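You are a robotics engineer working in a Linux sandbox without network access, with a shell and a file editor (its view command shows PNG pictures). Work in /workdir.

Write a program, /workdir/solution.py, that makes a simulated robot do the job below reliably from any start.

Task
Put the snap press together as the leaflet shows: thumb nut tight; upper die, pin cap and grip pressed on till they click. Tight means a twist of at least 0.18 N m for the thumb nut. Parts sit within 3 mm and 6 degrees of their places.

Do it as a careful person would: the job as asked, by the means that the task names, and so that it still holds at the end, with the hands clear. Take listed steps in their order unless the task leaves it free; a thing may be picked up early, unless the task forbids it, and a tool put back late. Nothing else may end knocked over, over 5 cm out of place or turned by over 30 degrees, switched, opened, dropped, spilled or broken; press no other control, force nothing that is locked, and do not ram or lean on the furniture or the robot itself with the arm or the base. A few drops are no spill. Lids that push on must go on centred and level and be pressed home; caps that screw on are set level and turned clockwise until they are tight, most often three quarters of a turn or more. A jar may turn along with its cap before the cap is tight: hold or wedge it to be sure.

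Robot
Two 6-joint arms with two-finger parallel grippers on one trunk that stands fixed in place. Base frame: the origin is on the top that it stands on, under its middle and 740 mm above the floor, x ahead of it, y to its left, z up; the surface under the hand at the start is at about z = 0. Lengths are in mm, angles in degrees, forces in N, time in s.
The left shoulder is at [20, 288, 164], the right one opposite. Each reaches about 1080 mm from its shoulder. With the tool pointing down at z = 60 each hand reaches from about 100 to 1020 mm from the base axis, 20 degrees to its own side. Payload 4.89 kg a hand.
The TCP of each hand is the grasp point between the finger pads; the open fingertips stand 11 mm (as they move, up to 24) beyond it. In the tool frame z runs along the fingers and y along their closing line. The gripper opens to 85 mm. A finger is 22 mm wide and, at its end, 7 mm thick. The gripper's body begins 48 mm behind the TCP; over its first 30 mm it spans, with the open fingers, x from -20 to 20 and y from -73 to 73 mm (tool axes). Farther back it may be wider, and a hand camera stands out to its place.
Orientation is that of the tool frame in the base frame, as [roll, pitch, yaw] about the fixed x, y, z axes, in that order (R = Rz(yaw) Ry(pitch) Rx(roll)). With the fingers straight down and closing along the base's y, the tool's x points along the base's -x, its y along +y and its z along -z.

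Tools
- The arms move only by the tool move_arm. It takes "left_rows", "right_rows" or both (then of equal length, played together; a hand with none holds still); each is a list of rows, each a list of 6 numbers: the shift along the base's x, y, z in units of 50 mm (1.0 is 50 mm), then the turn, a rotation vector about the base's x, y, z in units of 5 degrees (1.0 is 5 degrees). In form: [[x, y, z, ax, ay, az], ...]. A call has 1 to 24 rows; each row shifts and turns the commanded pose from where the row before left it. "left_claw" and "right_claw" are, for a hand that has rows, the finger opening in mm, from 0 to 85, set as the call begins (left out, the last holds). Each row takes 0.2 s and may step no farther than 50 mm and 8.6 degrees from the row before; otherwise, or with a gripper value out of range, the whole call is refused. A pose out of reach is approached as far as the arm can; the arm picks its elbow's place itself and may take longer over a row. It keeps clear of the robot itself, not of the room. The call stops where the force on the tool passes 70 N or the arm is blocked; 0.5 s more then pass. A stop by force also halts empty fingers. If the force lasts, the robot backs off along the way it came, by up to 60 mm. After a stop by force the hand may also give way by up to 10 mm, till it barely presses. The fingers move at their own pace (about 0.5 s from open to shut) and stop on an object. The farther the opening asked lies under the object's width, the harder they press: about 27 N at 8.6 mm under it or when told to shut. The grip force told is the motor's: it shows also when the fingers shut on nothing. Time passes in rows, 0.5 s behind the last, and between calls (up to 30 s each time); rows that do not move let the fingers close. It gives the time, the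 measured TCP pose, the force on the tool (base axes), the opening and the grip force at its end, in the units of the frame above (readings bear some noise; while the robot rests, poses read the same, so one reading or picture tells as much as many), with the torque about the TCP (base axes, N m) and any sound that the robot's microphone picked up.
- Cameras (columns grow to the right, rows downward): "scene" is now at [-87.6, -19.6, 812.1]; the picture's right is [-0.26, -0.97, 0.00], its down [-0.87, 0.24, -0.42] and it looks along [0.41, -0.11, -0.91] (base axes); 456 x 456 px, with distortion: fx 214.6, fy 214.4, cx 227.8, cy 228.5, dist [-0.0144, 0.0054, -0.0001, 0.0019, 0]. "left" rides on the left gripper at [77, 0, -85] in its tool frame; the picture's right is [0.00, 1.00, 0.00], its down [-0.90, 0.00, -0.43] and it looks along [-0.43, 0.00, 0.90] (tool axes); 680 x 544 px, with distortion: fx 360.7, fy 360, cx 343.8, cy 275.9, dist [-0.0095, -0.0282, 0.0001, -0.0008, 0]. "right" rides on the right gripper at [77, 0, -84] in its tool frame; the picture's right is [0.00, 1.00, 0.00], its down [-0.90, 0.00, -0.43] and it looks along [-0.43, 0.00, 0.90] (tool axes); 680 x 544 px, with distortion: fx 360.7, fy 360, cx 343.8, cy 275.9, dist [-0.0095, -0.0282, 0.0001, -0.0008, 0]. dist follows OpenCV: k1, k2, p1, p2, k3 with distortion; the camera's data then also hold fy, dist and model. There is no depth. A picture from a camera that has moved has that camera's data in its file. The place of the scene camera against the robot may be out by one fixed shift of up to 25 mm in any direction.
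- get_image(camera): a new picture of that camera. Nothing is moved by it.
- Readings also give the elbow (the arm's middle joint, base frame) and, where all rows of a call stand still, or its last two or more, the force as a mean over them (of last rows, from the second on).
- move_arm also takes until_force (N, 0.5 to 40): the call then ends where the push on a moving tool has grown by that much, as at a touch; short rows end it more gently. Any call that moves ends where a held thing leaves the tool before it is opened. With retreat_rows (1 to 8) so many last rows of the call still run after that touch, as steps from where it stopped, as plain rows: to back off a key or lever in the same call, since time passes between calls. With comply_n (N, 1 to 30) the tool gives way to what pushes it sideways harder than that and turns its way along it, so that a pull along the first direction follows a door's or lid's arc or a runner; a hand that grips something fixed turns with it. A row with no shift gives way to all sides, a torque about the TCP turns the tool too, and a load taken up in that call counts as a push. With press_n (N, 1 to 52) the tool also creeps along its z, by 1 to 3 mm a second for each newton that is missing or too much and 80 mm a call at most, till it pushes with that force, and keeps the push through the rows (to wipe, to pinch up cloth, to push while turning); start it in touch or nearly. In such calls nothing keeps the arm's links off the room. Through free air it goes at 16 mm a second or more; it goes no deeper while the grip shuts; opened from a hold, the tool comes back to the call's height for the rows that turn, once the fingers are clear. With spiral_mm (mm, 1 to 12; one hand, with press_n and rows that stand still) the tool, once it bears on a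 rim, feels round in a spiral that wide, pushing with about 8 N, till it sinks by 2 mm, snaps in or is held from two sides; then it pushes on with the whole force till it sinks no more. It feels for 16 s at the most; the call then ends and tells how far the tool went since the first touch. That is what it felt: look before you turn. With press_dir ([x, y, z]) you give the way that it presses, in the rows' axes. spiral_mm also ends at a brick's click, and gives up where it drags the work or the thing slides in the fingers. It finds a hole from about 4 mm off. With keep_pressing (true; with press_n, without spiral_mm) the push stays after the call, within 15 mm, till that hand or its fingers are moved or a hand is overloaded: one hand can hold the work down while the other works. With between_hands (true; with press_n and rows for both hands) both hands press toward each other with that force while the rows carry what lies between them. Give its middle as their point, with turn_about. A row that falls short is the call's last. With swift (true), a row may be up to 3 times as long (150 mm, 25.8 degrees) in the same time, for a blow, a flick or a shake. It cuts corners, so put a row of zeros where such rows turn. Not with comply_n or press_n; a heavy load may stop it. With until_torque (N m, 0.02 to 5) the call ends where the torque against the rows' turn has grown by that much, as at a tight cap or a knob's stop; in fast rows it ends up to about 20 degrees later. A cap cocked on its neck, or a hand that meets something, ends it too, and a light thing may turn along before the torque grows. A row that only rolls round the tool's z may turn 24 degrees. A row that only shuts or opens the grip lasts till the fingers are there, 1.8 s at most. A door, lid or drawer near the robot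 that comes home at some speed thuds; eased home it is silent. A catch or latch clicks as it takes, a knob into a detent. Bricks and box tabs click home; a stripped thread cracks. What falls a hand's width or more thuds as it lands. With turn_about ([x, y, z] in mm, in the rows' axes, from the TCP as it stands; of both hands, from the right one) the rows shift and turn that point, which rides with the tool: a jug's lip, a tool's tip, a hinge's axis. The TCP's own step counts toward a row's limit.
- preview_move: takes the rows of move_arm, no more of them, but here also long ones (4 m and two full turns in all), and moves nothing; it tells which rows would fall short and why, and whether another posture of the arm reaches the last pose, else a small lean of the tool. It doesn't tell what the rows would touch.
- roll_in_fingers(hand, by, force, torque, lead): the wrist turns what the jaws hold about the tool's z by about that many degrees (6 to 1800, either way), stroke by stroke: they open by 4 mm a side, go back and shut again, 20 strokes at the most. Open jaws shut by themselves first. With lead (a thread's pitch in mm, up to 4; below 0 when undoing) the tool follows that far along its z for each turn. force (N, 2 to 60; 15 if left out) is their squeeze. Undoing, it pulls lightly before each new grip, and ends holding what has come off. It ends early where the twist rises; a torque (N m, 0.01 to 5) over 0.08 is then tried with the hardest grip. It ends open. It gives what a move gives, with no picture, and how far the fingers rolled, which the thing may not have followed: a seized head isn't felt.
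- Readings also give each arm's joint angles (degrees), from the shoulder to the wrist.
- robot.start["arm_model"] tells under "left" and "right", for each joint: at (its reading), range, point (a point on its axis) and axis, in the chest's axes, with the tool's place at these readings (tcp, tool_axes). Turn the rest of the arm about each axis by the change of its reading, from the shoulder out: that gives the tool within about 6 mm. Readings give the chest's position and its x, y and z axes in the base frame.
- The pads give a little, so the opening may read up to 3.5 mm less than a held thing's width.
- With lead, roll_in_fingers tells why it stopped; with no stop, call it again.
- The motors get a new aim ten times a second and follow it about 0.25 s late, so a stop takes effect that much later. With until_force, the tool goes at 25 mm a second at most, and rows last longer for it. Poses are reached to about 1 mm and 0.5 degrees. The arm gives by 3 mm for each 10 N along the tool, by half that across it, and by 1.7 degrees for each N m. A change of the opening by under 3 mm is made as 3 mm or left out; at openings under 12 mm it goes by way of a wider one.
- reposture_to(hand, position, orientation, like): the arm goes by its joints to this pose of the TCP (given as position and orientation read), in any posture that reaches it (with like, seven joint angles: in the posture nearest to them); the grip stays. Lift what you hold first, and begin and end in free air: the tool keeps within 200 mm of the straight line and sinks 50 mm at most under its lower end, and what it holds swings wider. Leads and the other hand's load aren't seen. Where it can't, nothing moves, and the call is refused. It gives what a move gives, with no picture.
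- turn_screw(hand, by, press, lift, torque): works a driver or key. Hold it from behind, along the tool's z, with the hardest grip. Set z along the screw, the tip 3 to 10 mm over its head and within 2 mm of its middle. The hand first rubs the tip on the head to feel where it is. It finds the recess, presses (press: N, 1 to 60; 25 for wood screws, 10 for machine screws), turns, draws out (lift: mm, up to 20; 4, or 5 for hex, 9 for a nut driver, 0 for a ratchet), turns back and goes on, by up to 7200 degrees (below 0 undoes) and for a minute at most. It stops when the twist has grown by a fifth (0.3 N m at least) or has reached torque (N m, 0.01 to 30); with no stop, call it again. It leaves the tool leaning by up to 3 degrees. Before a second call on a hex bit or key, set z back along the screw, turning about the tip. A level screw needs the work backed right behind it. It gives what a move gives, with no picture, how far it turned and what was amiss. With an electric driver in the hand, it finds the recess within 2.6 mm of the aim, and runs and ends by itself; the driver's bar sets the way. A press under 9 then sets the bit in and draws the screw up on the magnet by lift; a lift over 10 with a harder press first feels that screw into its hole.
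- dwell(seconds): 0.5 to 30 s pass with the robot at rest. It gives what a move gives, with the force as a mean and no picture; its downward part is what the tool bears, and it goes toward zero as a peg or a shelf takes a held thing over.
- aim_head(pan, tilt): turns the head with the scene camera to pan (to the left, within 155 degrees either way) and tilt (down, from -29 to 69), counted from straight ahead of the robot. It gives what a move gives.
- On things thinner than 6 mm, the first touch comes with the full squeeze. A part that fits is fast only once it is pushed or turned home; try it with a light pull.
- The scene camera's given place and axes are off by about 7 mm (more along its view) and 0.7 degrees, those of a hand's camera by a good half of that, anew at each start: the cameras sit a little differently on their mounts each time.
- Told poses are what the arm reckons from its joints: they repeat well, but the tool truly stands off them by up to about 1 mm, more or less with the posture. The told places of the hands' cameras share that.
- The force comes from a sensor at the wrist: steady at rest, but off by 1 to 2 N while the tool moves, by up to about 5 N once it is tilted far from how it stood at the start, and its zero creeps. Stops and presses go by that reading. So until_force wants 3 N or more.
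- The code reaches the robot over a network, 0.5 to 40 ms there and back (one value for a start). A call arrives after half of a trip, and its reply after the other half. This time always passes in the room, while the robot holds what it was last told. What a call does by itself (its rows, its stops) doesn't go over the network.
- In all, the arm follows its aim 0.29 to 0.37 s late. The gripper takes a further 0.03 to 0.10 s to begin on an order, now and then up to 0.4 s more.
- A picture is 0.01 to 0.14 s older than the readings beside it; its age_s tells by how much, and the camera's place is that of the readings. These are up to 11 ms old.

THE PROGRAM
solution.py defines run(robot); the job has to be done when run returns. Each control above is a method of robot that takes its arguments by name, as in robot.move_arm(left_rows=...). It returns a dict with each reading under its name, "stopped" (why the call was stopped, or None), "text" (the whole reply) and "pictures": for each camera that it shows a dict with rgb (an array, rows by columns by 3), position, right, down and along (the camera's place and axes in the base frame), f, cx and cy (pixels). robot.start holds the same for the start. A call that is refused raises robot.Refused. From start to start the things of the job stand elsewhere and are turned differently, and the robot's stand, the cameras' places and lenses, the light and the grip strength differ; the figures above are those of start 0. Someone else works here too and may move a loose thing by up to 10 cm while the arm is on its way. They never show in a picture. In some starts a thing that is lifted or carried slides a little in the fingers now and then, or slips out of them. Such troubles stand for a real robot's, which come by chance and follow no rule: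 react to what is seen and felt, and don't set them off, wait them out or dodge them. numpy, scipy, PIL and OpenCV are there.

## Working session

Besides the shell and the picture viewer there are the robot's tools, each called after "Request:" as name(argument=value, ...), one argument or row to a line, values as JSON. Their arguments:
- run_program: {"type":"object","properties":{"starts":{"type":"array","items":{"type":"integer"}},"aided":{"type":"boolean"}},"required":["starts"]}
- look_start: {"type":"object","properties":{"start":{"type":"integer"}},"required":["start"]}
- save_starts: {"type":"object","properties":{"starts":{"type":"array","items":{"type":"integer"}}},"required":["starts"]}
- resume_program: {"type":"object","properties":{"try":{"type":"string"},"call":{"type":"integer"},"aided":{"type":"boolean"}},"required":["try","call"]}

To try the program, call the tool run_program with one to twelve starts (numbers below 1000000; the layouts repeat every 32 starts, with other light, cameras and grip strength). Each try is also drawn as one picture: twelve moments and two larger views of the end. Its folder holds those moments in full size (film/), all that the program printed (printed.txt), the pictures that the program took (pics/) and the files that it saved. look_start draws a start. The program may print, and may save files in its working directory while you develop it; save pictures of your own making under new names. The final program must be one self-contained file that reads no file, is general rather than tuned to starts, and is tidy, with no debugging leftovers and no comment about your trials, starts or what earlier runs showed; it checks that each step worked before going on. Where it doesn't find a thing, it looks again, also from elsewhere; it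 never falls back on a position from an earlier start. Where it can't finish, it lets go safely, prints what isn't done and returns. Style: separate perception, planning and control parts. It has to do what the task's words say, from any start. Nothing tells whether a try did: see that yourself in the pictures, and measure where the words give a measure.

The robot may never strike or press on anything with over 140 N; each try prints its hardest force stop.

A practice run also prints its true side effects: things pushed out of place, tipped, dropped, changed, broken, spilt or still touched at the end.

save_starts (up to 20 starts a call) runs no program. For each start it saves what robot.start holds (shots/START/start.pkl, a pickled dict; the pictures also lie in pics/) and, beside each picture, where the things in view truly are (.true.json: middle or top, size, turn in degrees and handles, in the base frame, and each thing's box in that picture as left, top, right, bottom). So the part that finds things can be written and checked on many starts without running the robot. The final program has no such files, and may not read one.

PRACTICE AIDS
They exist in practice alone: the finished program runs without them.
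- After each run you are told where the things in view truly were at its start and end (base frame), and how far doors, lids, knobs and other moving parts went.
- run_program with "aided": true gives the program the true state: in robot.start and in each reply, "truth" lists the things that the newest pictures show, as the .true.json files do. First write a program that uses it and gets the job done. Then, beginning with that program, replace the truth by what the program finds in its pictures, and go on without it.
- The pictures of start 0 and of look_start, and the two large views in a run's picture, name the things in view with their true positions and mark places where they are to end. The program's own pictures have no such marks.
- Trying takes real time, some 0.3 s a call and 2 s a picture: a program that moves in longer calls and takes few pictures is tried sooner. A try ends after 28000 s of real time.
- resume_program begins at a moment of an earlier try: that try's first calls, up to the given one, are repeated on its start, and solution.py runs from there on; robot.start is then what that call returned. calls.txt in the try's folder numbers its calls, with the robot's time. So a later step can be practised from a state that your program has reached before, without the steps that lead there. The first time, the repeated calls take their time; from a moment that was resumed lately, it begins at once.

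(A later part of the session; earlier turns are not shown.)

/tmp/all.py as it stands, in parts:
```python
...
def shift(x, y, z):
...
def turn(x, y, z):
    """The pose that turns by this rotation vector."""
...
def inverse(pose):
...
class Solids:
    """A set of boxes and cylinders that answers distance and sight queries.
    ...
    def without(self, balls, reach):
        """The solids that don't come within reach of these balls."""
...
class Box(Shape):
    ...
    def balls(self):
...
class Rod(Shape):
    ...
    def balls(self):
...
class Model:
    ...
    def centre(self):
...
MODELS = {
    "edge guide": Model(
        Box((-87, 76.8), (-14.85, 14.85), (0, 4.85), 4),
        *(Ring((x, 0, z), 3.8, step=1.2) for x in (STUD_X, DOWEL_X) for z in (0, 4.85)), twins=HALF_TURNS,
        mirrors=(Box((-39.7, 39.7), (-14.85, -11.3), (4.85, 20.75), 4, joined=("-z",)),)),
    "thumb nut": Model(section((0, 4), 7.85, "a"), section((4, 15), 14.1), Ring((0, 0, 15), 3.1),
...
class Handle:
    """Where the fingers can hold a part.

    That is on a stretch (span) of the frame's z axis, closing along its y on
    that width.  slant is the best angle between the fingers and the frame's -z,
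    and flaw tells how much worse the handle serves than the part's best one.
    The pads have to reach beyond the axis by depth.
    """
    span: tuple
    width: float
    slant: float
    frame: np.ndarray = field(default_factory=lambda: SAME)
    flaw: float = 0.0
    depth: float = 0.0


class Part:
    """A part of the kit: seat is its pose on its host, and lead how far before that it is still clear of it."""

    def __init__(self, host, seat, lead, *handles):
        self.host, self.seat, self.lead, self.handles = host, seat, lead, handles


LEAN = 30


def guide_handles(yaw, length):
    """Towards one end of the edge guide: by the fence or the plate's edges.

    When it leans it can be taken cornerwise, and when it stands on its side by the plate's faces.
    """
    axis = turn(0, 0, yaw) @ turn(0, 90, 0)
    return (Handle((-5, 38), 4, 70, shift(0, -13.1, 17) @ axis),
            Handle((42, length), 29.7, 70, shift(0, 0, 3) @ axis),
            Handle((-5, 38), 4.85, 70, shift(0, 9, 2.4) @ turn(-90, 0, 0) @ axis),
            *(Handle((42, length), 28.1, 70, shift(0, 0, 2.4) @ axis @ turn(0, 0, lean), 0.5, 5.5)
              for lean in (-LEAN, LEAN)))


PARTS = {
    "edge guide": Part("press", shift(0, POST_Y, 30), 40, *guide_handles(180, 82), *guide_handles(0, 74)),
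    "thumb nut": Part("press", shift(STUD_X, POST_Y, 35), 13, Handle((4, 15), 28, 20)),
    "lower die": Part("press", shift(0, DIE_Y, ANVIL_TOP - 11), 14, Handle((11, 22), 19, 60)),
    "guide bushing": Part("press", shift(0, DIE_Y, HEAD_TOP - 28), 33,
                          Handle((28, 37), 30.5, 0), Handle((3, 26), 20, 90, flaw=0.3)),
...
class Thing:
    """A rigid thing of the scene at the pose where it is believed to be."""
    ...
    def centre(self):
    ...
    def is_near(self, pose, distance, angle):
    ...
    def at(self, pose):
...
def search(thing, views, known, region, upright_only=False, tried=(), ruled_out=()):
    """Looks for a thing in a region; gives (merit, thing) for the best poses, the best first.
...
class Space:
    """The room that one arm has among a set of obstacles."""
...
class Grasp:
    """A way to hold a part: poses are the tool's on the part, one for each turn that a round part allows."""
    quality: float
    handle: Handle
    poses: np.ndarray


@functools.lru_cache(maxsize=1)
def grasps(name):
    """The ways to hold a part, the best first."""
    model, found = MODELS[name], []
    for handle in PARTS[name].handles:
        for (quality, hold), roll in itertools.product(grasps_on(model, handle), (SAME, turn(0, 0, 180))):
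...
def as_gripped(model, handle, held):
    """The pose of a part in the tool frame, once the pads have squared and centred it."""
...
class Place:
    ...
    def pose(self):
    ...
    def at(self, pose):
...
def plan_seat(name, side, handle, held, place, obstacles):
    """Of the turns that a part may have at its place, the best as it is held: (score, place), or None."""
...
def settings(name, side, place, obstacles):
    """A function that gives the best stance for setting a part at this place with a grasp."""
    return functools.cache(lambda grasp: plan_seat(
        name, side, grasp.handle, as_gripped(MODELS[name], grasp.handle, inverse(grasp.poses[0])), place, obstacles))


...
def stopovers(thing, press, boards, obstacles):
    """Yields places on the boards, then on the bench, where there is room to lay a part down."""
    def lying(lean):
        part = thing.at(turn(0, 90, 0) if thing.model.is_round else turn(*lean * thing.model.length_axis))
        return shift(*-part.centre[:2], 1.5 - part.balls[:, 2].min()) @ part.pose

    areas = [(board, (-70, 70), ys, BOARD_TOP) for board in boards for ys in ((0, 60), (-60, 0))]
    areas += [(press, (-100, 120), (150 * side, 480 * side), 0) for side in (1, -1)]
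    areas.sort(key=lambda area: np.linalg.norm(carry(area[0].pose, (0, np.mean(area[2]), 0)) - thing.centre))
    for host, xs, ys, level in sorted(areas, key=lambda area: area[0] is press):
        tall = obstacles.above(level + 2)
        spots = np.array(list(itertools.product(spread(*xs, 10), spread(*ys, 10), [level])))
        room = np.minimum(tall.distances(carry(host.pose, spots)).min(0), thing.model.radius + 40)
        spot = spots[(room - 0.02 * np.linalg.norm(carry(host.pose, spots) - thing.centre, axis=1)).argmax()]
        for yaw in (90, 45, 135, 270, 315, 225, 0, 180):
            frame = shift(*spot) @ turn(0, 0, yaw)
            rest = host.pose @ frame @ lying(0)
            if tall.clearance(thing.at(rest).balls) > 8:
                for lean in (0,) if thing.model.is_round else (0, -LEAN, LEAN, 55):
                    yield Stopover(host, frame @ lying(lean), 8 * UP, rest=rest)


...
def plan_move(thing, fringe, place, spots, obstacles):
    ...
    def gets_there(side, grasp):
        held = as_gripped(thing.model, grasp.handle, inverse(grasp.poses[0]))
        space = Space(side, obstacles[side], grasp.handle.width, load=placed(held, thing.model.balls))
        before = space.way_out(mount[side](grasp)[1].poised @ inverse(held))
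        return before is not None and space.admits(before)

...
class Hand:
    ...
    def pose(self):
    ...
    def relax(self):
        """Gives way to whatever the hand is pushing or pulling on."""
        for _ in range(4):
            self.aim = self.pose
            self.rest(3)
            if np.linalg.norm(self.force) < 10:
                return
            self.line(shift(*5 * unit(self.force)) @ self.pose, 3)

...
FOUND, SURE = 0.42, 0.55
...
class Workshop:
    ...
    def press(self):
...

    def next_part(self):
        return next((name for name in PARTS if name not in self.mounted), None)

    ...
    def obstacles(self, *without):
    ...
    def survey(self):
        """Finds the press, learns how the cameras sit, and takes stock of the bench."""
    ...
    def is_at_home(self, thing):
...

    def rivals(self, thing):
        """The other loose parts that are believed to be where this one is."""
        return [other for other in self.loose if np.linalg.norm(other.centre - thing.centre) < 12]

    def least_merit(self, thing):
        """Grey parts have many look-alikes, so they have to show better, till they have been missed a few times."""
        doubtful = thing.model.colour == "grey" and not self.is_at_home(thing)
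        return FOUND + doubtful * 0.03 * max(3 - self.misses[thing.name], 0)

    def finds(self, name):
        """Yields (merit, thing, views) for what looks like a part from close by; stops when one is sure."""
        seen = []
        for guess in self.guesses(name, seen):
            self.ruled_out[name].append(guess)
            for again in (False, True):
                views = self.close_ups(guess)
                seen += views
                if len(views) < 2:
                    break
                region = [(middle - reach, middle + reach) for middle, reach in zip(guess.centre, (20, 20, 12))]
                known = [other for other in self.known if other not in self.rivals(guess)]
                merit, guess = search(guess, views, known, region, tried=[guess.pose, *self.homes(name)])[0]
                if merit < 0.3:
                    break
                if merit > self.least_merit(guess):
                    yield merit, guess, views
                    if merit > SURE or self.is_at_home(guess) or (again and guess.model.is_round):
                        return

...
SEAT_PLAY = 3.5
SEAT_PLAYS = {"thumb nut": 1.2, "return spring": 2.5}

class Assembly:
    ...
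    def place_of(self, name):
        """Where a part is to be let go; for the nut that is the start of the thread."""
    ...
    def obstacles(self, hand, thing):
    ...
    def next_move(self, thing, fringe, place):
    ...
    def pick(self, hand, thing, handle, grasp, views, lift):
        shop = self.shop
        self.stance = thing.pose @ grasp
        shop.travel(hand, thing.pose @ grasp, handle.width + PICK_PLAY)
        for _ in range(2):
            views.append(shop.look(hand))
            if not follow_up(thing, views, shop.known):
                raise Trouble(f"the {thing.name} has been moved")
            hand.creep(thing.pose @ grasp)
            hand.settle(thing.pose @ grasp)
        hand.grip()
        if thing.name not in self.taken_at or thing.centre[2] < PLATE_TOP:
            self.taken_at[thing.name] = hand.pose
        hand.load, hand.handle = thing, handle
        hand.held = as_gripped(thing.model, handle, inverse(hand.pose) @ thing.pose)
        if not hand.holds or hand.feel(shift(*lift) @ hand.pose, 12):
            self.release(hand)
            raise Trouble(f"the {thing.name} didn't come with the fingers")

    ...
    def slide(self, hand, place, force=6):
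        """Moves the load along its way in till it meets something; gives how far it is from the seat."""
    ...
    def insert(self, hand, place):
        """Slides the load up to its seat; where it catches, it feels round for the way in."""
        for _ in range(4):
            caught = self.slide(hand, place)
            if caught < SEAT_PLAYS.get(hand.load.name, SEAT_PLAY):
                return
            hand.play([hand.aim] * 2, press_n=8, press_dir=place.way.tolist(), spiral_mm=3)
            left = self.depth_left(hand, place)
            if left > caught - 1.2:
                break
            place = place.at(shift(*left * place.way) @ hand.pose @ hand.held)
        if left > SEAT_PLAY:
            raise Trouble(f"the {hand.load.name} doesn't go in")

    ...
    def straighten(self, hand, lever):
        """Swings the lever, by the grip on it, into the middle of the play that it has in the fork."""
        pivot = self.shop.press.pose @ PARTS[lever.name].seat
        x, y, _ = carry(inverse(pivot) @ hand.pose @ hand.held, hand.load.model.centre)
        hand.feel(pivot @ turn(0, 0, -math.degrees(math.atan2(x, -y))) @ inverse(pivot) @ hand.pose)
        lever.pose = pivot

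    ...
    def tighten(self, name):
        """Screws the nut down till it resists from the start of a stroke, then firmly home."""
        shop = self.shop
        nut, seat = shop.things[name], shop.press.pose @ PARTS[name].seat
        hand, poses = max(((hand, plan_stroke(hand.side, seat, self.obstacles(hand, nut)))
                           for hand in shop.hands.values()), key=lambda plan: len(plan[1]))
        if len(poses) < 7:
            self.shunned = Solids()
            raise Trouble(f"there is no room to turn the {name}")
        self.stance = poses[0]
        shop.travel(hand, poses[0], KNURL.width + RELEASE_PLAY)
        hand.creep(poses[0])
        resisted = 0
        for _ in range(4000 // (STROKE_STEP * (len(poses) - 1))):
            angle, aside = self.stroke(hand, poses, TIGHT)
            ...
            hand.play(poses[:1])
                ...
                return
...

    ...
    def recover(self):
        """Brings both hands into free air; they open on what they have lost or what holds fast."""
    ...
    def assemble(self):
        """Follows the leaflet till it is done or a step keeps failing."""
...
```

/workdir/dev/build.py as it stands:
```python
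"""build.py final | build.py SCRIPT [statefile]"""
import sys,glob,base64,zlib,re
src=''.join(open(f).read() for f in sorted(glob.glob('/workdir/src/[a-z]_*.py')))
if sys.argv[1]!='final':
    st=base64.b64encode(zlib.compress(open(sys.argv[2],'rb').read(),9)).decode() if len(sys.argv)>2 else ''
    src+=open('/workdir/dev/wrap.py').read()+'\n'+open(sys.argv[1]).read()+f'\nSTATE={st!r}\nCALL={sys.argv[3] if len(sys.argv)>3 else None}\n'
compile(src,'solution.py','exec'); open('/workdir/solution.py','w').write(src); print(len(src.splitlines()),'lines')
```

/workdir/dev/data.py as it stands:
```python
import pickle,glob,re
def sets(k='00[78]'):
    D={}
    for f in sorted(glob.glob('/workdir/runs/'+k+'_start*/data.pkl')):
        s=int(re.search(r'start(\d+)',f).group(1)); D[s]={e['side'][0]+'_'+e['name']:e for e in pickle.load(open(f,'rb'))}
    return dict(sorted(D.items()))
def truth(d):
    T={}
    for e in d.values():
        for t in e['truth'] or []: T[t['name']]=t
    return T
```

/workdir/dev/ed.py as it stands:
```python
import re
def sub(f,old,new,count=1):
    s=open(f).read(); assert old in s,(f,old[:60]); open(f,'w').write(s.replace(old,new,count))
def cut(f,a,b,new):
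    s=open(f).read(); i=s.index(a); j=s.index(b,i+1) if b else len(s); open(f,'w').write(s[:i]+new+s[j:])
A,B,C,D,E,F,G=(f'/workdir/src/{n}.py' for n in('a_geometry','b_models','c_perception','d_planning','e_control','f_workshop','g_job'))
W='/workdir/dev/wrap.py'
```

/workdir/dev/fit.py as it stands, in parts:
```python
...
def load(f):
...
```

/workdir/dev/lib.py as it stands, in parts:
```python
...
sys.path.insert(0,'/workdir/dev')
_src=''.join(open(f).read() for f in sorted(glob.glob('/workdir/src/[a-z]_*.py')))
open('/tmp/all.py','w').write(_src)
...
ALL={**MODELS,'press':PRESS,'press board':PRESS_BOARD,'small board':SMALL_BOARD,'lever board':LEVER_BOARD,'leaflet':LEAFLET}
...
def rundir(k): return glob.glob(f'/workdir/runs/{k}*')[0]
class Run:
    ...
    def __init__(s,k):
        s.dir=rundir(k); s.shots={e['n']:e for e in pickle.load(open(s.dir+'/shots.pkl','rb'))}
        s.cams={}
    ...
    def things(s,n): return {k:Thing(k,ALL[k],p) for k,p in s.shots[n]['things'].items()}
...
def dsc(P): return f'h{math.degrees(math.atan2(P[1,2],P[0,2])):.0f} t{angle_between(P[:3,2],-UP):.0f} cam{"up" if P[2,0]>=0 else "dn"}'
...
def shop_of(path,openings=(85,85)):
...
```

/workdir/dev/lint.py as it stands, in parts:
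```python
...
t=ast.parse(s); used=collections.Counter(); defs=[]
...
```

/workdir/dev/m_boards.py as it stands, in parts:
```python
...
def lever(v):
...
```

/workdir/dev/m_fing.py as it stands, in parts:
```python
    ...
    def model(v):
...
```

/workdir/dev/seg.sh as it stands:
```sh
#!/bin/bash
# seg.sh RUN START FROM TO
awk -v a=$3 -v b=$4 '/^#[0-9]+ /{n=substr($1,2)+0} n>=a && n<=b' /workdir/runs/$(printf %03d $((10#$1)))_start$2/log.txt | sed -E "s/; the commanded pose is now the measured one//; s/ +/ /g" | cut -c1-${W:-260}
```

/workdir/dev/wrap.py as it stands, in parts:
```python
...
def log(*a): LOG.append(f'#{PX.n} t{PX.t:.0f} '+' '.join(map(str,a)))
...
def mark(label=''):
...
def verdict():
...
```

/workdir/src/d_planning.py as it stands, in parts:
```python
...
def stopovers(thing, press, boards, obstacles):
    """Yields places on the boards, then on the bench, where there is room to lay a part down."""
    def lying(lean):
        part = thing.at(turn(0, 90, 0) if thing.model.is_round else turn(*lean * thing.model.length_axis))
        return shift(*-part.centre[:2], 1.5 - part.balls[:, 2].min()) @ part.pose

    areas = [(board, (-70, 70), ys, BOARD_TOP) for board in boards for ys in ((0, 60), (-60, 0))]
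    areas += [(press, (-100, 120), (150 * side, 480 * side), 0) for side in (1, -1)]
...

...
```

View /tmp/a.png

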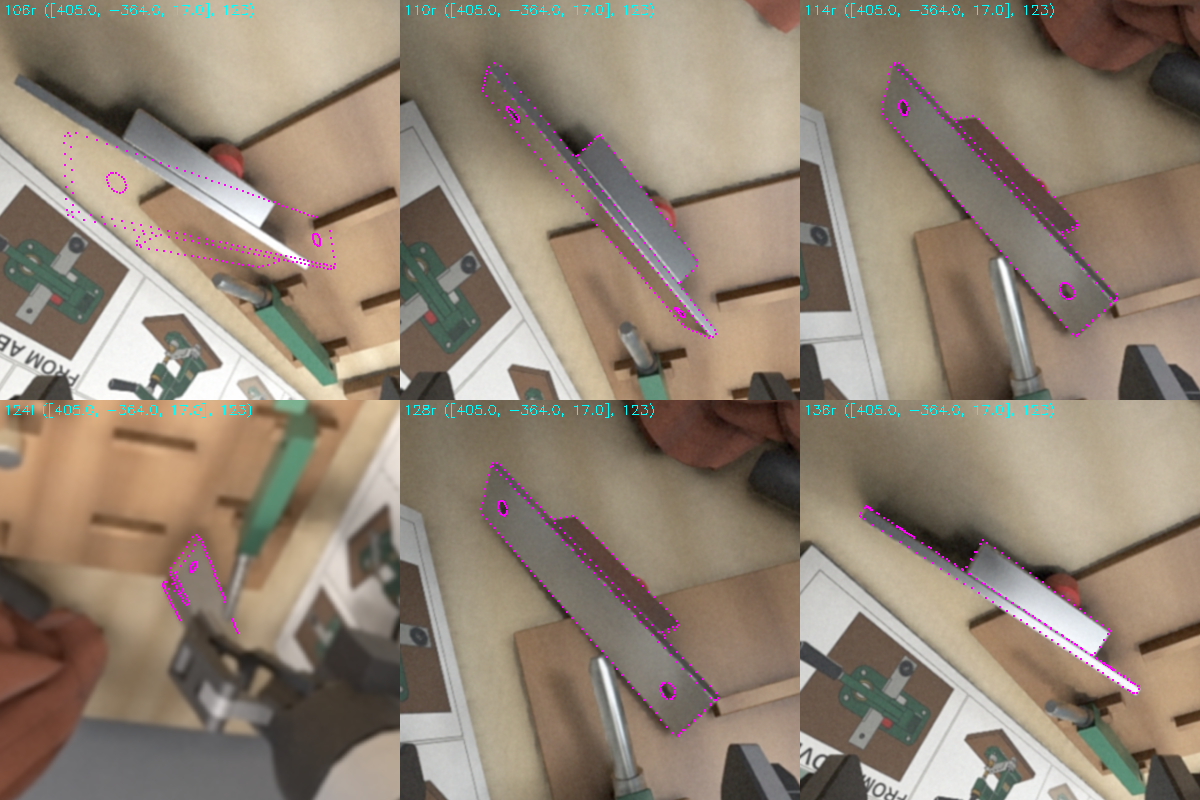

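```bash
cd /workdir; for d in runs/04[0-9]_*; do grep -A8 "plan .* w28.1" $d/log.txt 2>/dev/null | grep -E "plan .* w28.1|picked edge guide opening|TROUBLE edge|follow" | sed "s|^|$(basename $d) |" | cut -c1-200; done | awk '/follow/{l=$0; next} {if(l)print l; l=""; print}' | head -70; W=250 dev/seg.sh 45 130 54 130 | head -30
```

```text
040_start64 #59 t141   plan right w28.1 to press[ 418.11 -606.69    8.98] tip r5.7 h67.5 pick h-66 t22 camup 36s
040_start64 #66 t181   follow 0.49 d[ 0.24 -0.35 -0.17] edge guide c[ 306.33 -358.93   19.12] ax[-0.65  0.04  0.76] err[ 4.33 -1.93 -6.88] tilt 38
040_start64 #72 t190   picked edge guide opening 29.6 cpu 1s
040_start64 #86 t231   follow 0.70 d[ 0.18  0.16 -2.35] edge guide c[ 414.58 -601.54    2.74] ax[0.02 0.   1.  ] err[-2.42 -1.54 -8.26] tilt 0
040_start75 #46 t91   plan right w28.1 to small board[298.12 181.09  16.93] tip r7.6 h69.8 pick h-156 t1 camdn 36s
040_start75 #55 t136   follow 0.44 d[ 0.12 -0.25 -0.03] edge guide c[ 375.24 -364.67   17.18] ax[ 0.51 -0.01  0.86] err[-3.76  1.33 -7.82] tilt 31
040_start75 #62 t146 TROUBLE edge guide : the edge guide didn't come with the fingers @ ['step', 'mount', 'fetch', 'pick'] l:[500.3 359.6 399.5] h-90 t0 camup o85.2 F[ 0.5 -0.3  0.1] r:[ 377.3 -290.2 
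040_start75 #73 t158 TROUBLE edge guide : there is no way to take the edge guide @ ['step', 'mount', 'fetch', 'next_move'] l:[311.9  10.  299.1] h-75 t20 camdn o85.2 F[-1.  -0.9  0. ] r:[ 375.  -457.6
044_start107 #62 t88   plan right w28.1 to small board[298.99 181.39  16.92] tip r7.6 h75.8 pick h-15 t1 camup 52s
044_start107 #72 t129   follow 0.67 d[-0.13  0.14 -0.08] edge guide c[ 374.24 -364.76   18.05] ax[ 0.51 -0.01  0.86] err[-4.76  1.24 -6.95] tilt 31
044_start107 #76 t136 TROUBLE edge guide : the edge guide didn't come with the fingers @ ['step', 'mount', 'fetch', 'pick'] l:[499.4 364.6 399.8] h-90 t0 camdn o85.2 F[ 0.1 -0.3 -0.6] r:[ 372.3 -435.3
044_start107 #97 t188   follow 0.74 d[-0.21  0.11 -1.7 ] edge guide c[ 373.38 -362.24   23.19] ax[ 1.   -0.02 -0.03] err[-8.62  2.76  0.19] tilt 90
045_start128 #58 t88   plan right w28.1 to press[ 420.05 -605.84    8.92] tip r7.2 h73.1 pick h-68 t22 camup 61s
045_start128 #68 t129   follow 0.35 d[-0.19  0.18 -0.71] edge guide c[ 305.51 -356.72   17.31] ax[-0.64  0.03  0.77] err[ 3.51  0.28 -8.69] tilt 38
045_start128 #72 t136 TROUBLE edge guide : the edge guide didn't come with the fingers @ ['step', 'mount', 'fetch', 'pick'] l:[499.4 308.8 400.5] h135 t0 camup o85.2 F[ 0.1  0.1 -0.5] r:[ 296.4 -256.7
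048_start224 #58 t91   plan right w28.1 to press[ 415.75 -597.06    8.93] tip r6.0 h62.4 pick h-49 t14 camup fringe 0 30 76s
048_start224 #69 t134   follow 0.57 d[ 0.06 -0.06 -0.33] edge guide c[ 307.68 -356.6    19.03] ax[-0.61  0.03  0.79] err[ 5.68  0.4  -6.97] tilt 38
048_start224 #76 t144 TROUBLE edge guide : the edge guide didn't come with the fingers @ ['step', 'mount', 'fetch', 'pick'] l:[500.  303.  400.3] h-90 t0 camup o85.2 F[ 0.1 -0.6 -0.4] r:[ 307.9 -295.2
049_start256 #60 t92   plan right w28.1 to press[ 414.46 -596.78    8.93] tip r6.0 h62.4 pick h-51 t13 camup fringe 0 30 52s
049_start256 #68 t131   follow 0.65 d[-0.32  0.01 -0.26] edge guide c[ 306.42 -355.49   18.98] ax[-0.62  0.03  0.79] err[ 4.42  1.51 -7.02] tilt 38
049_start256 #77 t141 TROUBLE edge guide : the edge guide didn't come with the fingers @ ['step', 'mount', 'fetch', 'pick'] l:[499.9 309.3 399.7] h45 t0 camdn o85.1 F[0.1 0.  0. ] r:[ 306.9 -293.4   7
049_start267 #62 t88   plan right w28.1 to small board[298.56 179.36  16.92] tip r9.1 h69.8 pick h157 t0 camdn fringe 0 30 49s
049_start267 #71 t127   follow 0.67 d[ 0.04  0.05 -0.02] edge guide c[ 374.09 -365.29   17.26] ax[ 0.5  -0.01  0.86] err[-4.91  0.71 -7.74] tilt 31
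049_start267 #76 t133 TROUBLE edge guide : the edge guide didn't come with the fingers @ ['step', 'mount', 'fetch', 'pick'] l:[499.9 353.  400.3] h-27 t0 camdn o85.0 F[ 0.  -0.7  0.1] r:[ 376.  -290.1
#54 t53 calib 0.53 press c[329.76 -58.89 106.65] ax[-0. -0. 1.] err[-0.24 11.11 8.65] tilt 0 [ 2.45 -4.57 -3.46 0.11 0.22 -0.34] [-1.24 3.22 -2.16 -0.11 0.13 -0.35]
#54 t53 search 0.61 leaflet c[ 574.62 -346.68 131.41] ax[0. 0. 1.] err[-22.38 2.32 -1.59] tilt 0 3s
#54 t53 search 0.74 small board c[329.44 175.18 14.85] ax[-0. 0. 1.] err[-0.56 0.18 -0.15] tilt 0 6s
#54 t53 search 0.57 lever board c[ 338.1 -352.15 14.85] ax[-0. 0. 1.] err[-0.9 -0.15 -0.15] tilt 0 9s
#54 t53 search 0.63 edge guide c[ 337.75 -357.63 20.68] ax[-0.01 -0.01 1. ] err[-1.25 -0.63 -8.32] tilt 0 12s
#54 t53 search 0.62 lever grip c[ 276.08 -403.56 19.24] ax[-0.37 0.93 0.01] err[-0.92 -0.56 -0.76] tilt 89 8s
#54 t53 search 0.64 guide bushing c[356.48 175.08 26.71] ax[-0. -0. 1.] err[-0.52 0.08 -0.29] tilt 0 6s
#54 t53 search 0.75 thumb nut c[262.31 258.62 15.91] ax[-0. -0. 1.] err[-0.69 -0.38 -0.09] tilt 0 9s
#54 t53 search 0.57 pin cap c[ 278.75 -345.12 14.65] ax[-0. -0. 1.] err[-1.25 -0.12 -0.35] tilt 0 12s
#54 t53 search 0.68 return spring c[364.41 68.16 12.91] ax[ 0. -0. 1.] err[-0.59 0.16 -0.09] tilt 0 9s
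#54 t53 == state survey
#62 t90 search 0.72 edge guide c[ 338.63 -356.21 20.86] ax[-0.02 0.01 1. ] err[-0.37 0.79 -8.14] tilt 0 9s
#62 t90 plan right w4 to seat tip r4.9 h21.7 pick h83 t30 camdn 10s
#68 t116 follow 0.67 d[ 0.04 -0.18 -0.62] edge guide c[ 338.67 -356.4 20.24] ax[-0.02 0. 1. ] err[-0.33 0.6 -8.76] tilt 0
#71 t120 follow 0.61 d[-0.01 0.03 -0.22] edge guide c[ 338.66 -356.37 20.02] ax[-0.02 0. 1. ] err[-0.34 0.63 -8.98] tilt 0
#75 t126 picked edge guide opening 4.0 cpu 1s
#75 t126 == state picked edge guide
#77 t131 [move_arm] {} r:p[ 466.8 -301.6 174.9] F[0.6 1.5 0.6] T[-0.23 0.07 -0.04] o0.0 g32.4 stop=stopped in row 7 (right hand): the held thing left the tool 
#77 t131 TROUBLE edge guide : the part has slipped out of the fingers @ ['step', 'mount', 'line_up', 'travel', 'goes', 'crosses', 'follow', 'play', 'drive'] l:[500. 359.2 399.5] h-90 t0 camup o85.2 F[ 0.5 -0.9 0. ] r:[ 466.8 -301.6 174.9] h34 t24 cam
#77 t131 == state trouble
#85 t141 press [0.67] [329.91 -70.26 0.31 0.03 -0.01 0.06] [330.0, -70.0, 98.0]
#94 t149 search 0.38 edge guide c[ 430.73 -365.05 114.93] ax[ 0.96 -0.25 -0.12] err[-29.27 -30.05 107.93] tilt 133 3s
#102 t158 search 0.27 edge guide c[ 433.54 -354.96 81. ] ax[-0.9 0.43 0.06] err[-26.46 -19.96 74. ] tilt 133 6s
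#102 t158 search 0.27 edge guide c[ 522.32 -258.96 133.82] ax[-0.2 0.37 0.91] err[ 62.32 76.04 126.82] tilt 133 20s
#110 t191 search 0.37 edge guide c[ 523.56 -287.09 131.87] ax[-0.18 0.08 0.98] err[ 63.56 47.91 124.87] tilt 133 8s
#118 t205 search 0.33 edge guide c[ 534.81 -354.25 139.03] ax[-0.99 0.1 -0.13] err[ 74.81 -19.25 132.03] tilt 133 6s
```

```bash
cd /workdir; cat > /tmp/t122.py <<'E'
import glob,re,collections,numpy as np
D=collections.defaultdict(list)
for d in sorted(glob.glob('/workdir/runs/04[4-9]_*')):
    try: L=open(d+'/log.txt').read().splitlines()
    except: continue
    cur=None; seq=[]
    for l in L:
        m=re.search(r' gauge .*\] ([a-z ]+) c\[',l)
        if m: cur=m[1]; seq=[]
        m=re.search(r'slide left (\S+)',l)
        if m and cur: seq.append(float(m[1]))
        if cur and seq and ('DONE' in l or 'TROUBLE' in l):
            D[cur].append((seq,'DONE' in l,d[-12:])); cur=None; seq=[]
for k,v in D.items():
    a=np.array([s[-1] for s,ok,_ in v if ok]); print(k,len(a),np.round(np.percentile(a,[0,10,50,90,100]),2))
    for s,ok,d in v:
        if (s[-1]>1.5 and k not in('lever grip','upper die','pin cap')) or not ok: print('    ',s,ok,d)
E
python3 /tmp/t122.py
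```

```text
edge guide 48 [-0.91 -0.17  0.1   0.56  1.37]
     [37.11, 15.1] False 047_start217
     [15.84, 5.53] False 047_start217
thumb nut 46 [-0.79  0.1   0.55  0.96  1.33]
     [0.83] False 049_start281
lower die 44 [-0.53 -0.28  0.06  0.41  0.67]
     [5.16, -1.48] False 045_start128
     [14.21, -1.07] False 045_start137
     [4.1] False 048_start218
guide bushing 45 [-0.35 -0.23 -0.06  0.19  0.72]
return spring 44 [-0.63 -0.23  0.23  0.59  0.7 ]
     [-0.31] False 048_start219
ram 44 [-0.09  0.16  0.4   0.74  0.88]
upper die 44 [-2.18 -0.47  0.21  0.72  1.71]
     [5.18, -1.07] False 047_start211
press lever 44 [-0.86 -0.65 -0.44 -0.17  0.05]
     [25.4, 25.3, 25.3, 25.13, 24.91, 25.03, 24.8, 24.78, 24.75, 24.5] False 048_start237
pivot pin 44 [-0.6  -0.26  0.04  0.36  0.75]
     [22.25] False 047_start211
     [2.75] False 049_start256
pin cap 44 [-1.18 -0.58 -0.14  0.49  1.56]
lever grip 43 [-3.12 -0.34  0.12  1.54  2.39]
     [-1.16] False 045_start132
     [50.81, 49.27] False 047_start208
     [52.33, 50.97] False 047_start208
     [48.13, 46.61, 45.04] False 048_start218
```

```bash
cd /workdir; cat > /tmp/e50.py <<'E'
exec(open('/workdir/dev/ed.py').read())
sub(B,'''    The pads have to reach beyond the axis by depth.
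    """''','''    The pads have to reach beyond the axis by depth.  swings_to holds the handles
    that the part may swing round to while the fingers shut.
    """''')
sub(B,'''    depth: float = 0.0


class Part:''','''    depth: float = 0.0
    swings_to: tuple = ()

    def once_shut(self, opening=0.0):
        """The handle that holds the part when the fingers have shut to this opening, or as far as they can."""
        return min(self.swings_to or [self], key=lambda handle: abs(handle.width - opening))


class Part:''')
cut(B,'LEAN = 30\n','PARTS = {','''def guide_handles(yaw, length):
    """Towards one end of the edge guide: by the fence, the plate's edges or faces, or, when it leans, cornerwise."""
    axis = turn(0, 0, yaw) @ turn(0, 90, 0)
    edges = Handle((42, length), 29.7, 70, shift(0, 0, 3) @ axis)
    middle, end = (Handle(span, 4.85, 70, shift(0, y, 2.4) @ turn(-90, 0, 0) @ axis)
                   for span, y in (((-5, 38), 9), ((42, length), -9)))
    return (Handle((-5, 38), 4, 70, shift(0, -13.1, 17) @ axis), edges, middle, end,
            *(Handle((42, length), 28.1, 70, shift(0, 0, 2.4) @ axis @ turn(0, 0, lean), 0.5, 5.5, (end, edges))
              for lean in (-30, 30)))


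''')
sub(D,'(0, -LEAN, LEAN, 55)','(0, 55, -55)')
sub(D,'''    handle: Handle
    poses: np.ndarray

''','''    handle: Handle
    poses: np.ndarray

    def hold(self, name):
        """The handle and the pose in the tool frame that the part will have once the fingers are shut."""
        handle = self.handle.once_shut()
        return handle, as_gripped(MODELS[name], handle, inverse(self.poses[0]))

''')
sub(D,'''    return functools.cache(lambda grasp: plan_seat(
        name, side, grasp.handle, as_gripped(MODELS[name], grasp.handle, inverse(grasp.poses[0])), place, obstacles))''',
'''    return functools.cache(lambda grasp: plan_seat(name, side, *grasp.hold(name), place, obstacles))''')
sub(D,'''        held = as_gripped(thing.model, grasp.handle, inverse(grasp.poses[0]))
        space = Space(side, obstacles[side], grasp.handle.width, load=''','''        handle, held = grasp.hold(name)
        space = Space(side, obstacles[side], handle.width, load=''')
sub(G,'''        hand.load, hand.handle = thing, handle
        hand.held = as_gripped(thing.model, handle, inverse''','''        hand.load, hand.handle = thing, handle.once_shut(hand.opening)
        hand.held = as_gripped(thing.model, hand.handle, inverse''')
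sub(G,'''SEAT_PLAYS = {"thumb nut": 1.2, "return spring": 2.5}''','''SEAT_PLAYS = {"thumb nut": 1.2, "pivot pin": 1.5, "return spring": 2.5}''')
sub(G,'''        for _ in range(4):
            caught = self.slide(hand, place)
            if caught < SEAT_PLAYS.get(hand.load.name, SEAT_PLAY):''','''        play = SEAT_PLAYS.get(hand.load.name, SEAT_PLAY)
        for _ in range(4):
            caught = self.slide(hand, place)
            if caught < play:''')
sub(G,'''        if left > SEAT_PLAY:
            raise''','''        if left > min(play + 1, SEAT_PLAY):
            raise''')
sub(G,'''        nut, seat = shop.things[name], shop.press.pose @ PARTS[name].seat
''','''        nut, seat = shop.things[name], shop.seat_of(name)
        shop.things["edge guide"].pose = shop.seat_of("edge guide")
''')
sub(G,'''        pivot = self.shop.press.pose @ PARTS[lever.name].seat
''','''        pivot = self.shop.seat_of(lever.name)
''')
sub(F,'''    def next_part(self):''','''    def seat_of(self, name):
        return self.things[PARTS[name].host].pose @ PARTS[name].seat

    def next_part(self):''')
sub(F,'''    def rivals(self, thing):''','''    def is_expected(self, thing):
        """Whether a part is at its place on its board, or close by its seat."""
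        return self.is_at_home(thing) or thing.is_near(self.seat_of(thing.name), 15, 15)

    def rivals(self, thing):''')
sub(F,'''thing.model.colour == "grey" and not self.is_at_home(thing)''','''thing.model.colour == "grey" and not self.is_expected(thing)''')
sub(F,'''merit > SURE or self.is_at_home(guess) or''','''merit > SURE or self.is_expected(guess) or''')
E
python3 /tmp/e50.py; python3 dev/lint.py; grep -n "LEAN" src/*.py; cat > /tmp/t123.py <<'E'
exec(open('/workdir/dev/lib.py').read())
def go(path,pose=None,label=''):
    j,s=shop_of(path); t=s.things['edge guide']
    if pose is not None: t.pose=pose(t)
    for h in s.hands.values(): h.load=None
    t0=time.process_time()
    try:
        side,h,g,goal=j.next_move(t,Solids(),j.place_of('edge guide')); P=t.pose@g
        hh=h.once_shut(); held=as_gripped(t.model,hh,inverse(g))
        print(label,t.centre,t.pose[:3,2],side,h.width,h.span,dsc(P),P[:3,3],'->',goal.pose[:3,3],goal.pose[:3,2],dsc(goal.pose@inverse(held)),'daring',j.daring,f'{time.process_time()-t0:.0f}s')
    except Trouble as e: print(label,e,f'{time.process_time()-t0:.0f}s')
go('/workdir/runs/049_start250/state136.pkl',label='250')
def roof(x,y,yaw,z=0):
    def f(t):
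        p=t.at(turn(0,0,yaw)@turn(211.3,0,0)); return shift(x-p.centre[0],y-p.centre[1],z-p.balls[:,2].min())@p.pose
    return f
go('/workdir/runs/049_start250/state136.pkl',roof(410,-450,60),'roof bench')
go('/workdir/runs/049_start250/state136.pkl',roof(330,-110,0),'roof bench2')
for r in('256','267'):
    f=sorted(glob.glob(f'/workdir/runs/049_start{r}/state*.pkl'),key=lambda f:int(re.search(r'state(\d+)',f)[1]))[0]
    go(f,label=r)
E
OMP_NUM_THREADS=1 timeout 560 python3 /tmp/t123.py
```

```text
unused ['run']
local unused contour {'eye'}
250 [ 411.27 -361.77   22.21] [-0.79 -0.28 -0.54] left 4.85 (42, 82) h-31 t45 camdn [ 416.46 -405.47   37.45] -> [ 275.81 -246.79   21.66] [0.   0.82 0.57] h146 t51 camdn daring 2 51s
roof bench [ 410.   -450.      9.79] [-0.45  0.26 -0.85] right 28.1 (42, 74) h-127 t10 camup [ 441.33 -396.43   24.47] -> [ 275.81 -246.79   21.66] [0.   0.82 0.57] h107 t36 camup daring 2 39s
roof bench2 there is no way to take the edge guide 36s
256 [ 306.17 -355.65   20.61] [-0.6   0.01  0.8 ] right 29.7 (42, 82) h-46 t45 camdn [ 296.18 -278.43   40.49] -> [ 329.86 -114.36   30.  ] [0. 0. 1.] h-0 t30 camdn daring 0 11s
267 there is no way to take the edge guide 89s
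```

```bash
cd /workdir; cat > /tmp/t124.py <<'E'
import sys
s=open('/workdir/dev/lib.py').read()
if sys.argv[1]=='old': s=s.replace('/workdir/src/','/tmp/src_bak12/')
exec(s)
for r in sys.argv[2:]:
    d=rundir(r); f=sorted(glob.glob(f'{d}/state*.pkl'),key=lambda f:int(re.search(r'state(\d+)',f)[1]))[0]
    n=int(re.search(r'#(\d+) t\d+ +plan',open(d+'/log.txt').read())[1])
    shots=pickle.load(open(d+'/shots.pkl','rb')); e=next(e for e in shots if e['n']>n)
    j,s=shop_of(f)
    for k,p in e['things'].items(): s.things[k]=Thing(k,ALL[k],p)
    t=s.things['edge guide']; s.clutter=s.clutter.without(t.balls,15)
    t0=time.process_time()
    try:
        side,h,g,goal=j.next_move(t,Solids(),j.place_of('edge guide')); P=t.pose@g
        print(r,t.centre,t.pose[:3,2],side,h.width,h.span,dsc(P),P[:3,3],'->',goal.pose[:3,3],goal.pose[:3,2],'daring',j.daring,f'{time.process_time()-t0:.0f}s',flush=True)
    except Trouble as e: print(r,e,f'{time.process_time()-t0:.0f}s')
E
export OMP_NUM_THREADS=1; L="049_start256 049_start267 048_start224 044_start107 045_start128 049_start260 049_start287 049_start274"; (timeout 560 python3 /tmp/t124.py old $L > /tmp/o1 &  timeout 560 python3 /tmp/t124.py new $L > /tmp/o2; wait); cat /tmp/o1; echo; cat /tmp/o2
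```

```text
049_start256 [ 307.58 -355.08   21.11] [-0.63  0.03  0.78] right 28.1 (42, 82) h-51 t13 camup [ 307.91 -293.57   38.7 ] -> [ 414.46 -596.78    8.93] [0.35 0.35 0.87] daring 0 41s
049_start267 [ 373.95 -365.08   17.41] [ 0.51 -0.01  0.86] right 28.1 (42, 74) h157 t0 camdn [ 375.77 -290.29   32.47] -> [298.56 179.36  16.92] [ 0.5  -0.    0.87] daring 0 34s
048_start224 [ 309.11 -356.56   20.35] [-0.64  0.03  0.77] right 28.1 (42, 82) h-49 t14 camup [ 309.25 -294.97   37.67] -> [ 415.75 -597.06    8.93] [0.35 0.35 0.87] daring 0 34s
044_start107 [ 374.91 -365.34   16.95] [ 0.49 -0.01  0.87] right 28.1 (42, 74) h-15 t1 camdn [ 376.65 -290.48   33.14] -> [298.99 181.39  16.92] [ 0.5  -0.    0.87] daring 0 40s
045_start128 [ 306.04 -356.28   18.79] [-0.64  0.03  0.77] right 28.1 (42, 82) h-68 t22 camup [ 306.96 -279.91   33.58] -> [ 420.05 -605.84    8.92] [-0.5   0.    0.87] daring 1 118s
049_start260 [ 335.32 -309.94   18.85] [ 0.03 -0.19  0.98] right 4 (-5, 38) h-108 t20 camdn [ 355.39 -280.23   55.18] -> [331.28  34.37  30.  ] [-0.  0.  1.] daring 0 1s
049_start287 [ 362.82 -322.96   15.71] [-0.02 -0.16  0.99] right 4 (-5, 38) h-93 t21 camdn [ 378.14 -290.86   52.32] -> [329.98  33.82  30.  ] [ 0. -0.  1.] daring 0 1s
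049_start274 [ 339.37 -373.08    6.95] [ 0.   -0.16  0.99] right 4 (-5, 38) h174 t30 camdn [ 365.32 -360.38   39.88] -> [329.5   35.28  30.  ] [ 0. -0.  1.] daring 0 1s

049_start256 [ 307.58 -355.08   21.11] [-0.63  0.03  0.78] right 29.7 (42, 82) h-45 t48 camdn [ 297.32 -277.37   38.81] -> [ 329.86 -114.36   30.  ] [0. 0. 1.] daring 2 96s
```

```bash
cd /workdir; cat > /tmp/e51.py <<'E'
exec(open('/workdir/dev/ed.py').read())
sub(D,'''    """Yields places on the boards, then on the bench, where there is room to lay a part down."""
    def lying(lean):
''','''    """Yields places on the boards, then on the bench, where there is room to lay a part down.

    The edge guide may also be let go leaning, with room for the lower finger, so that it tips flat.
    """
    def lying(lean):
''')
sub(D,'''1.5 - part.balls[:, 2].min())''','''(7 if lean else 1.5) - part.balls[:, 2].min())''')
E
python3 /tmp/e51.py; export OMP_NUM_THREADS=1; L="049_start256 049_start267 048_start224 044_start107 045_start128"; (timeout 400 python3 /tmp/t124.py new $L > /tmp/o2 & timeout 400 python3 /tmp/t123.py > /tmp/o1; wait); cat /tmp/o1; echo; cat /tmp/o2
```

```text
250 [ 411.27 -361.77   22.21] [-0.79 -0.28 -0.54] left 4.85 (42, 82) h-31 t45 camdn [ 416.46 -405.47   37.45] -> [ 275.81 -246.79   27.16] [0.   0.82 0.57] h146 t51 camdn daring 2 79s
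roof bench [ 410.   -450.      9.79] [-0.45  0.26 -0.85] right 28.1 (42, 74) h-127 t10 camup [ 441.33 -396.43   24.47] -> [ 275.81 -246.79   27.16] [0.   0.82 0.57] h107 t36 camup daring 2 59s
roof bench2 there is no way to take the edge guide 56s
256 [ 306.17 -355.65   20.61] [-0.6   0.01  0.8 ] right 29.7 (42, 82) h-46 t45 camdn [ 296.18 -278.43   40.49] -> [ 329.86 -114.36   30.  ] [0. 0. 1.] h-0 t30 camdn daring 0 20s
267 [ 373.03 -368.61   17.58] [ 0.6  -0.02  0.8 ] right 28.1 (42, 82) h177 t7 camup [ 372.64 -445.45   33.65] -> [297.79 179.37  27.16] [ 0.82 -0.    0.57] h-0 t35 camdn daring 0 42s

049_start256 [ 307.58 -355.08   21.11] [-0.63  0.03  0.78] right 28.1 (42, 82) h-51 t13 camdn [ 307.91 -293.57   38.7 ] -> [ 423.92 -601.75   19.16] [-0.58 -0.58  0.57] daring 0 61s
049_start267 [ 373.95 -365.08   17.41] [ 0.51 -0.01  0.86] right 28.1 (42, 82) h157 t0 camup [ 372.26 -441.87   33.59] -> [297.79 179.37  27.16] [ 0.82 -0.    0.57] daring 0 48s
048_start224 [ 309.11 -356.56   20.35] [-0.64  0.03  0.77] right 28.1 (42, 82) h-49 t14 camdn [ 309.25 -294.97   37.67] -> [ 425.21 -602.03   19.16] [-0.58 -0.58  0.57] daring 0 36s
044_start107 [ 374.91 -365.34   16.95] [ 0.49 -0.01  0.87] right 28.1 (42, 82) h-15 t1 camdn [ 372.93 -435.93   33.49] -> [298.21 181.39  27.16] [ 0.82 -0.    0.57] daring 0 44s
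045_start128 [ 306.04 -356.28   18.79] [-0.64  0.03  0.77] right 28.1 (42, 82) h-68 t22 camup [ 306.96 -279.91   33.58] -> [448.58 364.31  19.16] [ 0.82 -0.    0.57] daring 2 182s
```

```bash
cd /workdir; ls dev/s runs/049_start250 runs/049_start256 runs/049_start267| head -120; cat > dev/s/guide.py <<'E'
LAST='edge guide'
def script(job,shop):
    if 'press' not in shop.things: shop.survey(); mark('survey')
    else: job.recover()
    try: job.assemble()
    finally: log('MOUNTED',len(shop.mounted)); job.shop.hands['left'].robot.get_image(camera='scene'); verdict()
E
python3 dev/build.py dev/s/guide.py runs/049_start250/state80.pkl; sed -n 78,84p runs/049_start250/calls.txt | cut -c1-150
```

```text
dev/s:
full.py
prev.py
s1.py
s10.py
s11.py
s12.py
s2.py
s3.py
s4.py
s5.py
s6.py
s7.py
s8.py
s9.py
x64.py

runs/049_start250:
calls.txt
film
film.png
log.txt
pics
printed.txt
shots.pkl
solution.py
state114.pkl
state136.pkl
state196.pkl
state210.pkl
state224.pkl
state284.pkl
state298.pkl
state312.pkl
state54.pkl
state78.pkl
state80.pkl
tiles0.jpg

runs/049_start256:
calls.txt
film
film.png
log.txt
pics
printed.txt
shots.pkl
solution.py
state1071.pkl
state123.pkl
state1232.pkl
state1266.pkl
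state1296.pkl
state1319.pkl
state1369.pkl
state1399.pkl
state1403.pkl
state1437.pkl
state1479.pkl
state157.pkl
state185.pkl
state205.pkl
state403.pkl
state428.pkl
state459.pkl
state490.pkl
state517.pkl
state52.pkl
state556.pkl
state589.pkl
state618.pkl
state648.pkl
state677.pkl
state713.pkl
state768.pkl
state77.pkl
state792.pkl
state823.pkl
state846.pkl
state894.pkl
state939.pkl
tiles0.jpg
tiles1.jpg
tiles2.jpg
tiles3.jpg
tiles4.jpg
tiles5.jpg
tiles6.jpg

runs/049_start267:
calls.txt
film
film.png
log.txt
pics
printed.txt
shots.pkl
solution.py
state104.pkl
state140.pkl
state171.pkl
state195.pkl
state348.pkl
state373.pkl
state407.pkl
state438.pkl
state476.pkl
state505.pkl
state529.pkl
state54.pkl
state554.pkl
state581.pkl
state608.pkl
state631.pkl
state664.pkl
state717.pkl
state744.pkl
state76.pkl
state775.pkl
state801.pkl
2937 lines
78 123.0 s move_arm
79 125.7 s preview_move
80 127.4 s move_arm
81 128.6 s move_arm
82 129.9 s move_arm
83 131.0 s move_arm
84 131.0 s preview_move
```

Request:
resume_program(
  try="049_start250",
  call=80,
  aided=true,
)

```text
start 250: the program ran to its end; ended at 1089 s after 590 calls; force stops 0; side effects: none; picture: runs/050_start250/film.png
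truly, at the start (base frame, mm): lower die middle [384.0, 233.0, 31.0], turned 89.0 degrees; edge guide middle [340.0, -250.0, 29.0], turned 0.0 degrees; guide bushing middle [306.0, 269.0, 27.0], turned -92.0 degrees; return spring middle [309.0, 201.0, 21.0], turned -86.0 degrees; ram middle [386.0, 323.0, 53.0], turned 89.0 degrees; press lever middle [415.0, -230.0, 40.0], turned -90.0 degrees; pivot pin middle [260.0, -175.0, 34.0], turned 90.0 degrees; thumb nut middle [222.0, 399.0, 8.0], turned 18.0 degrees; upper die middle [264.0, 235.0, 16.0], turned 89.0 degrees; pin cap middle [390.0, -352.0, 15.0], turned 114.0 degrees; press leaflet middle [573.0, -224.0, 133.0], turned -88.0 degrees; small neck band middle [500.0, 347.0, 2.0], its own corners [[465.0, 268.0, 1.0], [531.0, 267.0, 1.0], [534.0, 268.0, 2.0], [468.0, 268.0, 3.0]], 56% lying open; grey cardigan middle [295.0, 559.0, 28.0], its own corners (two of the hem, then the upper outer ends) [[303.0, 633.0, 3.0], [365.0, 480.0, 3.0], [294.0, 504.0, 5.0], [238.0, 561.0, 2.0]], the middle of its top edge [353.0, 586.0, 2.0], 16% lying open; press frame middle [330.0, 30.0, 98.0], turned -90.0 degrees; small parts board middle [325.0, 279.0, 15.0], turned -91.0 degrees; lever board middle [340.0, -245.0, 15.0], turned -90.0 degrees
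truly, at the end (base frame, mm): lower die middle [384.0, 233.0, 31.0], turned 89.0 degrees; edge guide middle [324.0, 35.0, 41.0], turned -90.0 degrees; guide bushing middle [306.0, 269.0, 27.0], turned -92.0 degrees; return spring middle [309.0, 201.0, 21.0], turned -86.0 degrees; ram middle [386.0, 323.0, 53.0], turned 89.0 degrees; press lever middle [415.0, -230.0, 40.0], turned -90.0 degrees; pivot pin middle [260.0, -175.0, 34.0], turned 90.0 degrees; thumb nut middle [222.0, 399.0, 8.0], turned 18.0 degrees; upper die middle [264.0, 235.0, 16.0], turned 89.0 degrees; pin cap middle [391.0, -369.0, 10.0], turned 173.0 degrees; lever grip middle [274.0, -385.0, 15.0], turned -175.0 degrees; press frame middle [330.0, 30.0, 98.0], turned -90.0 degrees; small parts board middle [325.0, 279.0, 15.0], turned -91.0 degrees; lever board middle [340.0, -245.0, 15.0], turned -90.0 degrees; press leaflet middle [573.0, -224.0, 133.0], turned -88.0 degrees; small neck band middle [500.0, 347.0, 2.0], its own corners [[465.0, 268.0, 1.0], [531.0, 267.0, 1.0], [534.0, 268.0, 2.0], [468.0, 268.0, 3.0]], 56% lying open
Trouble('enough')
```

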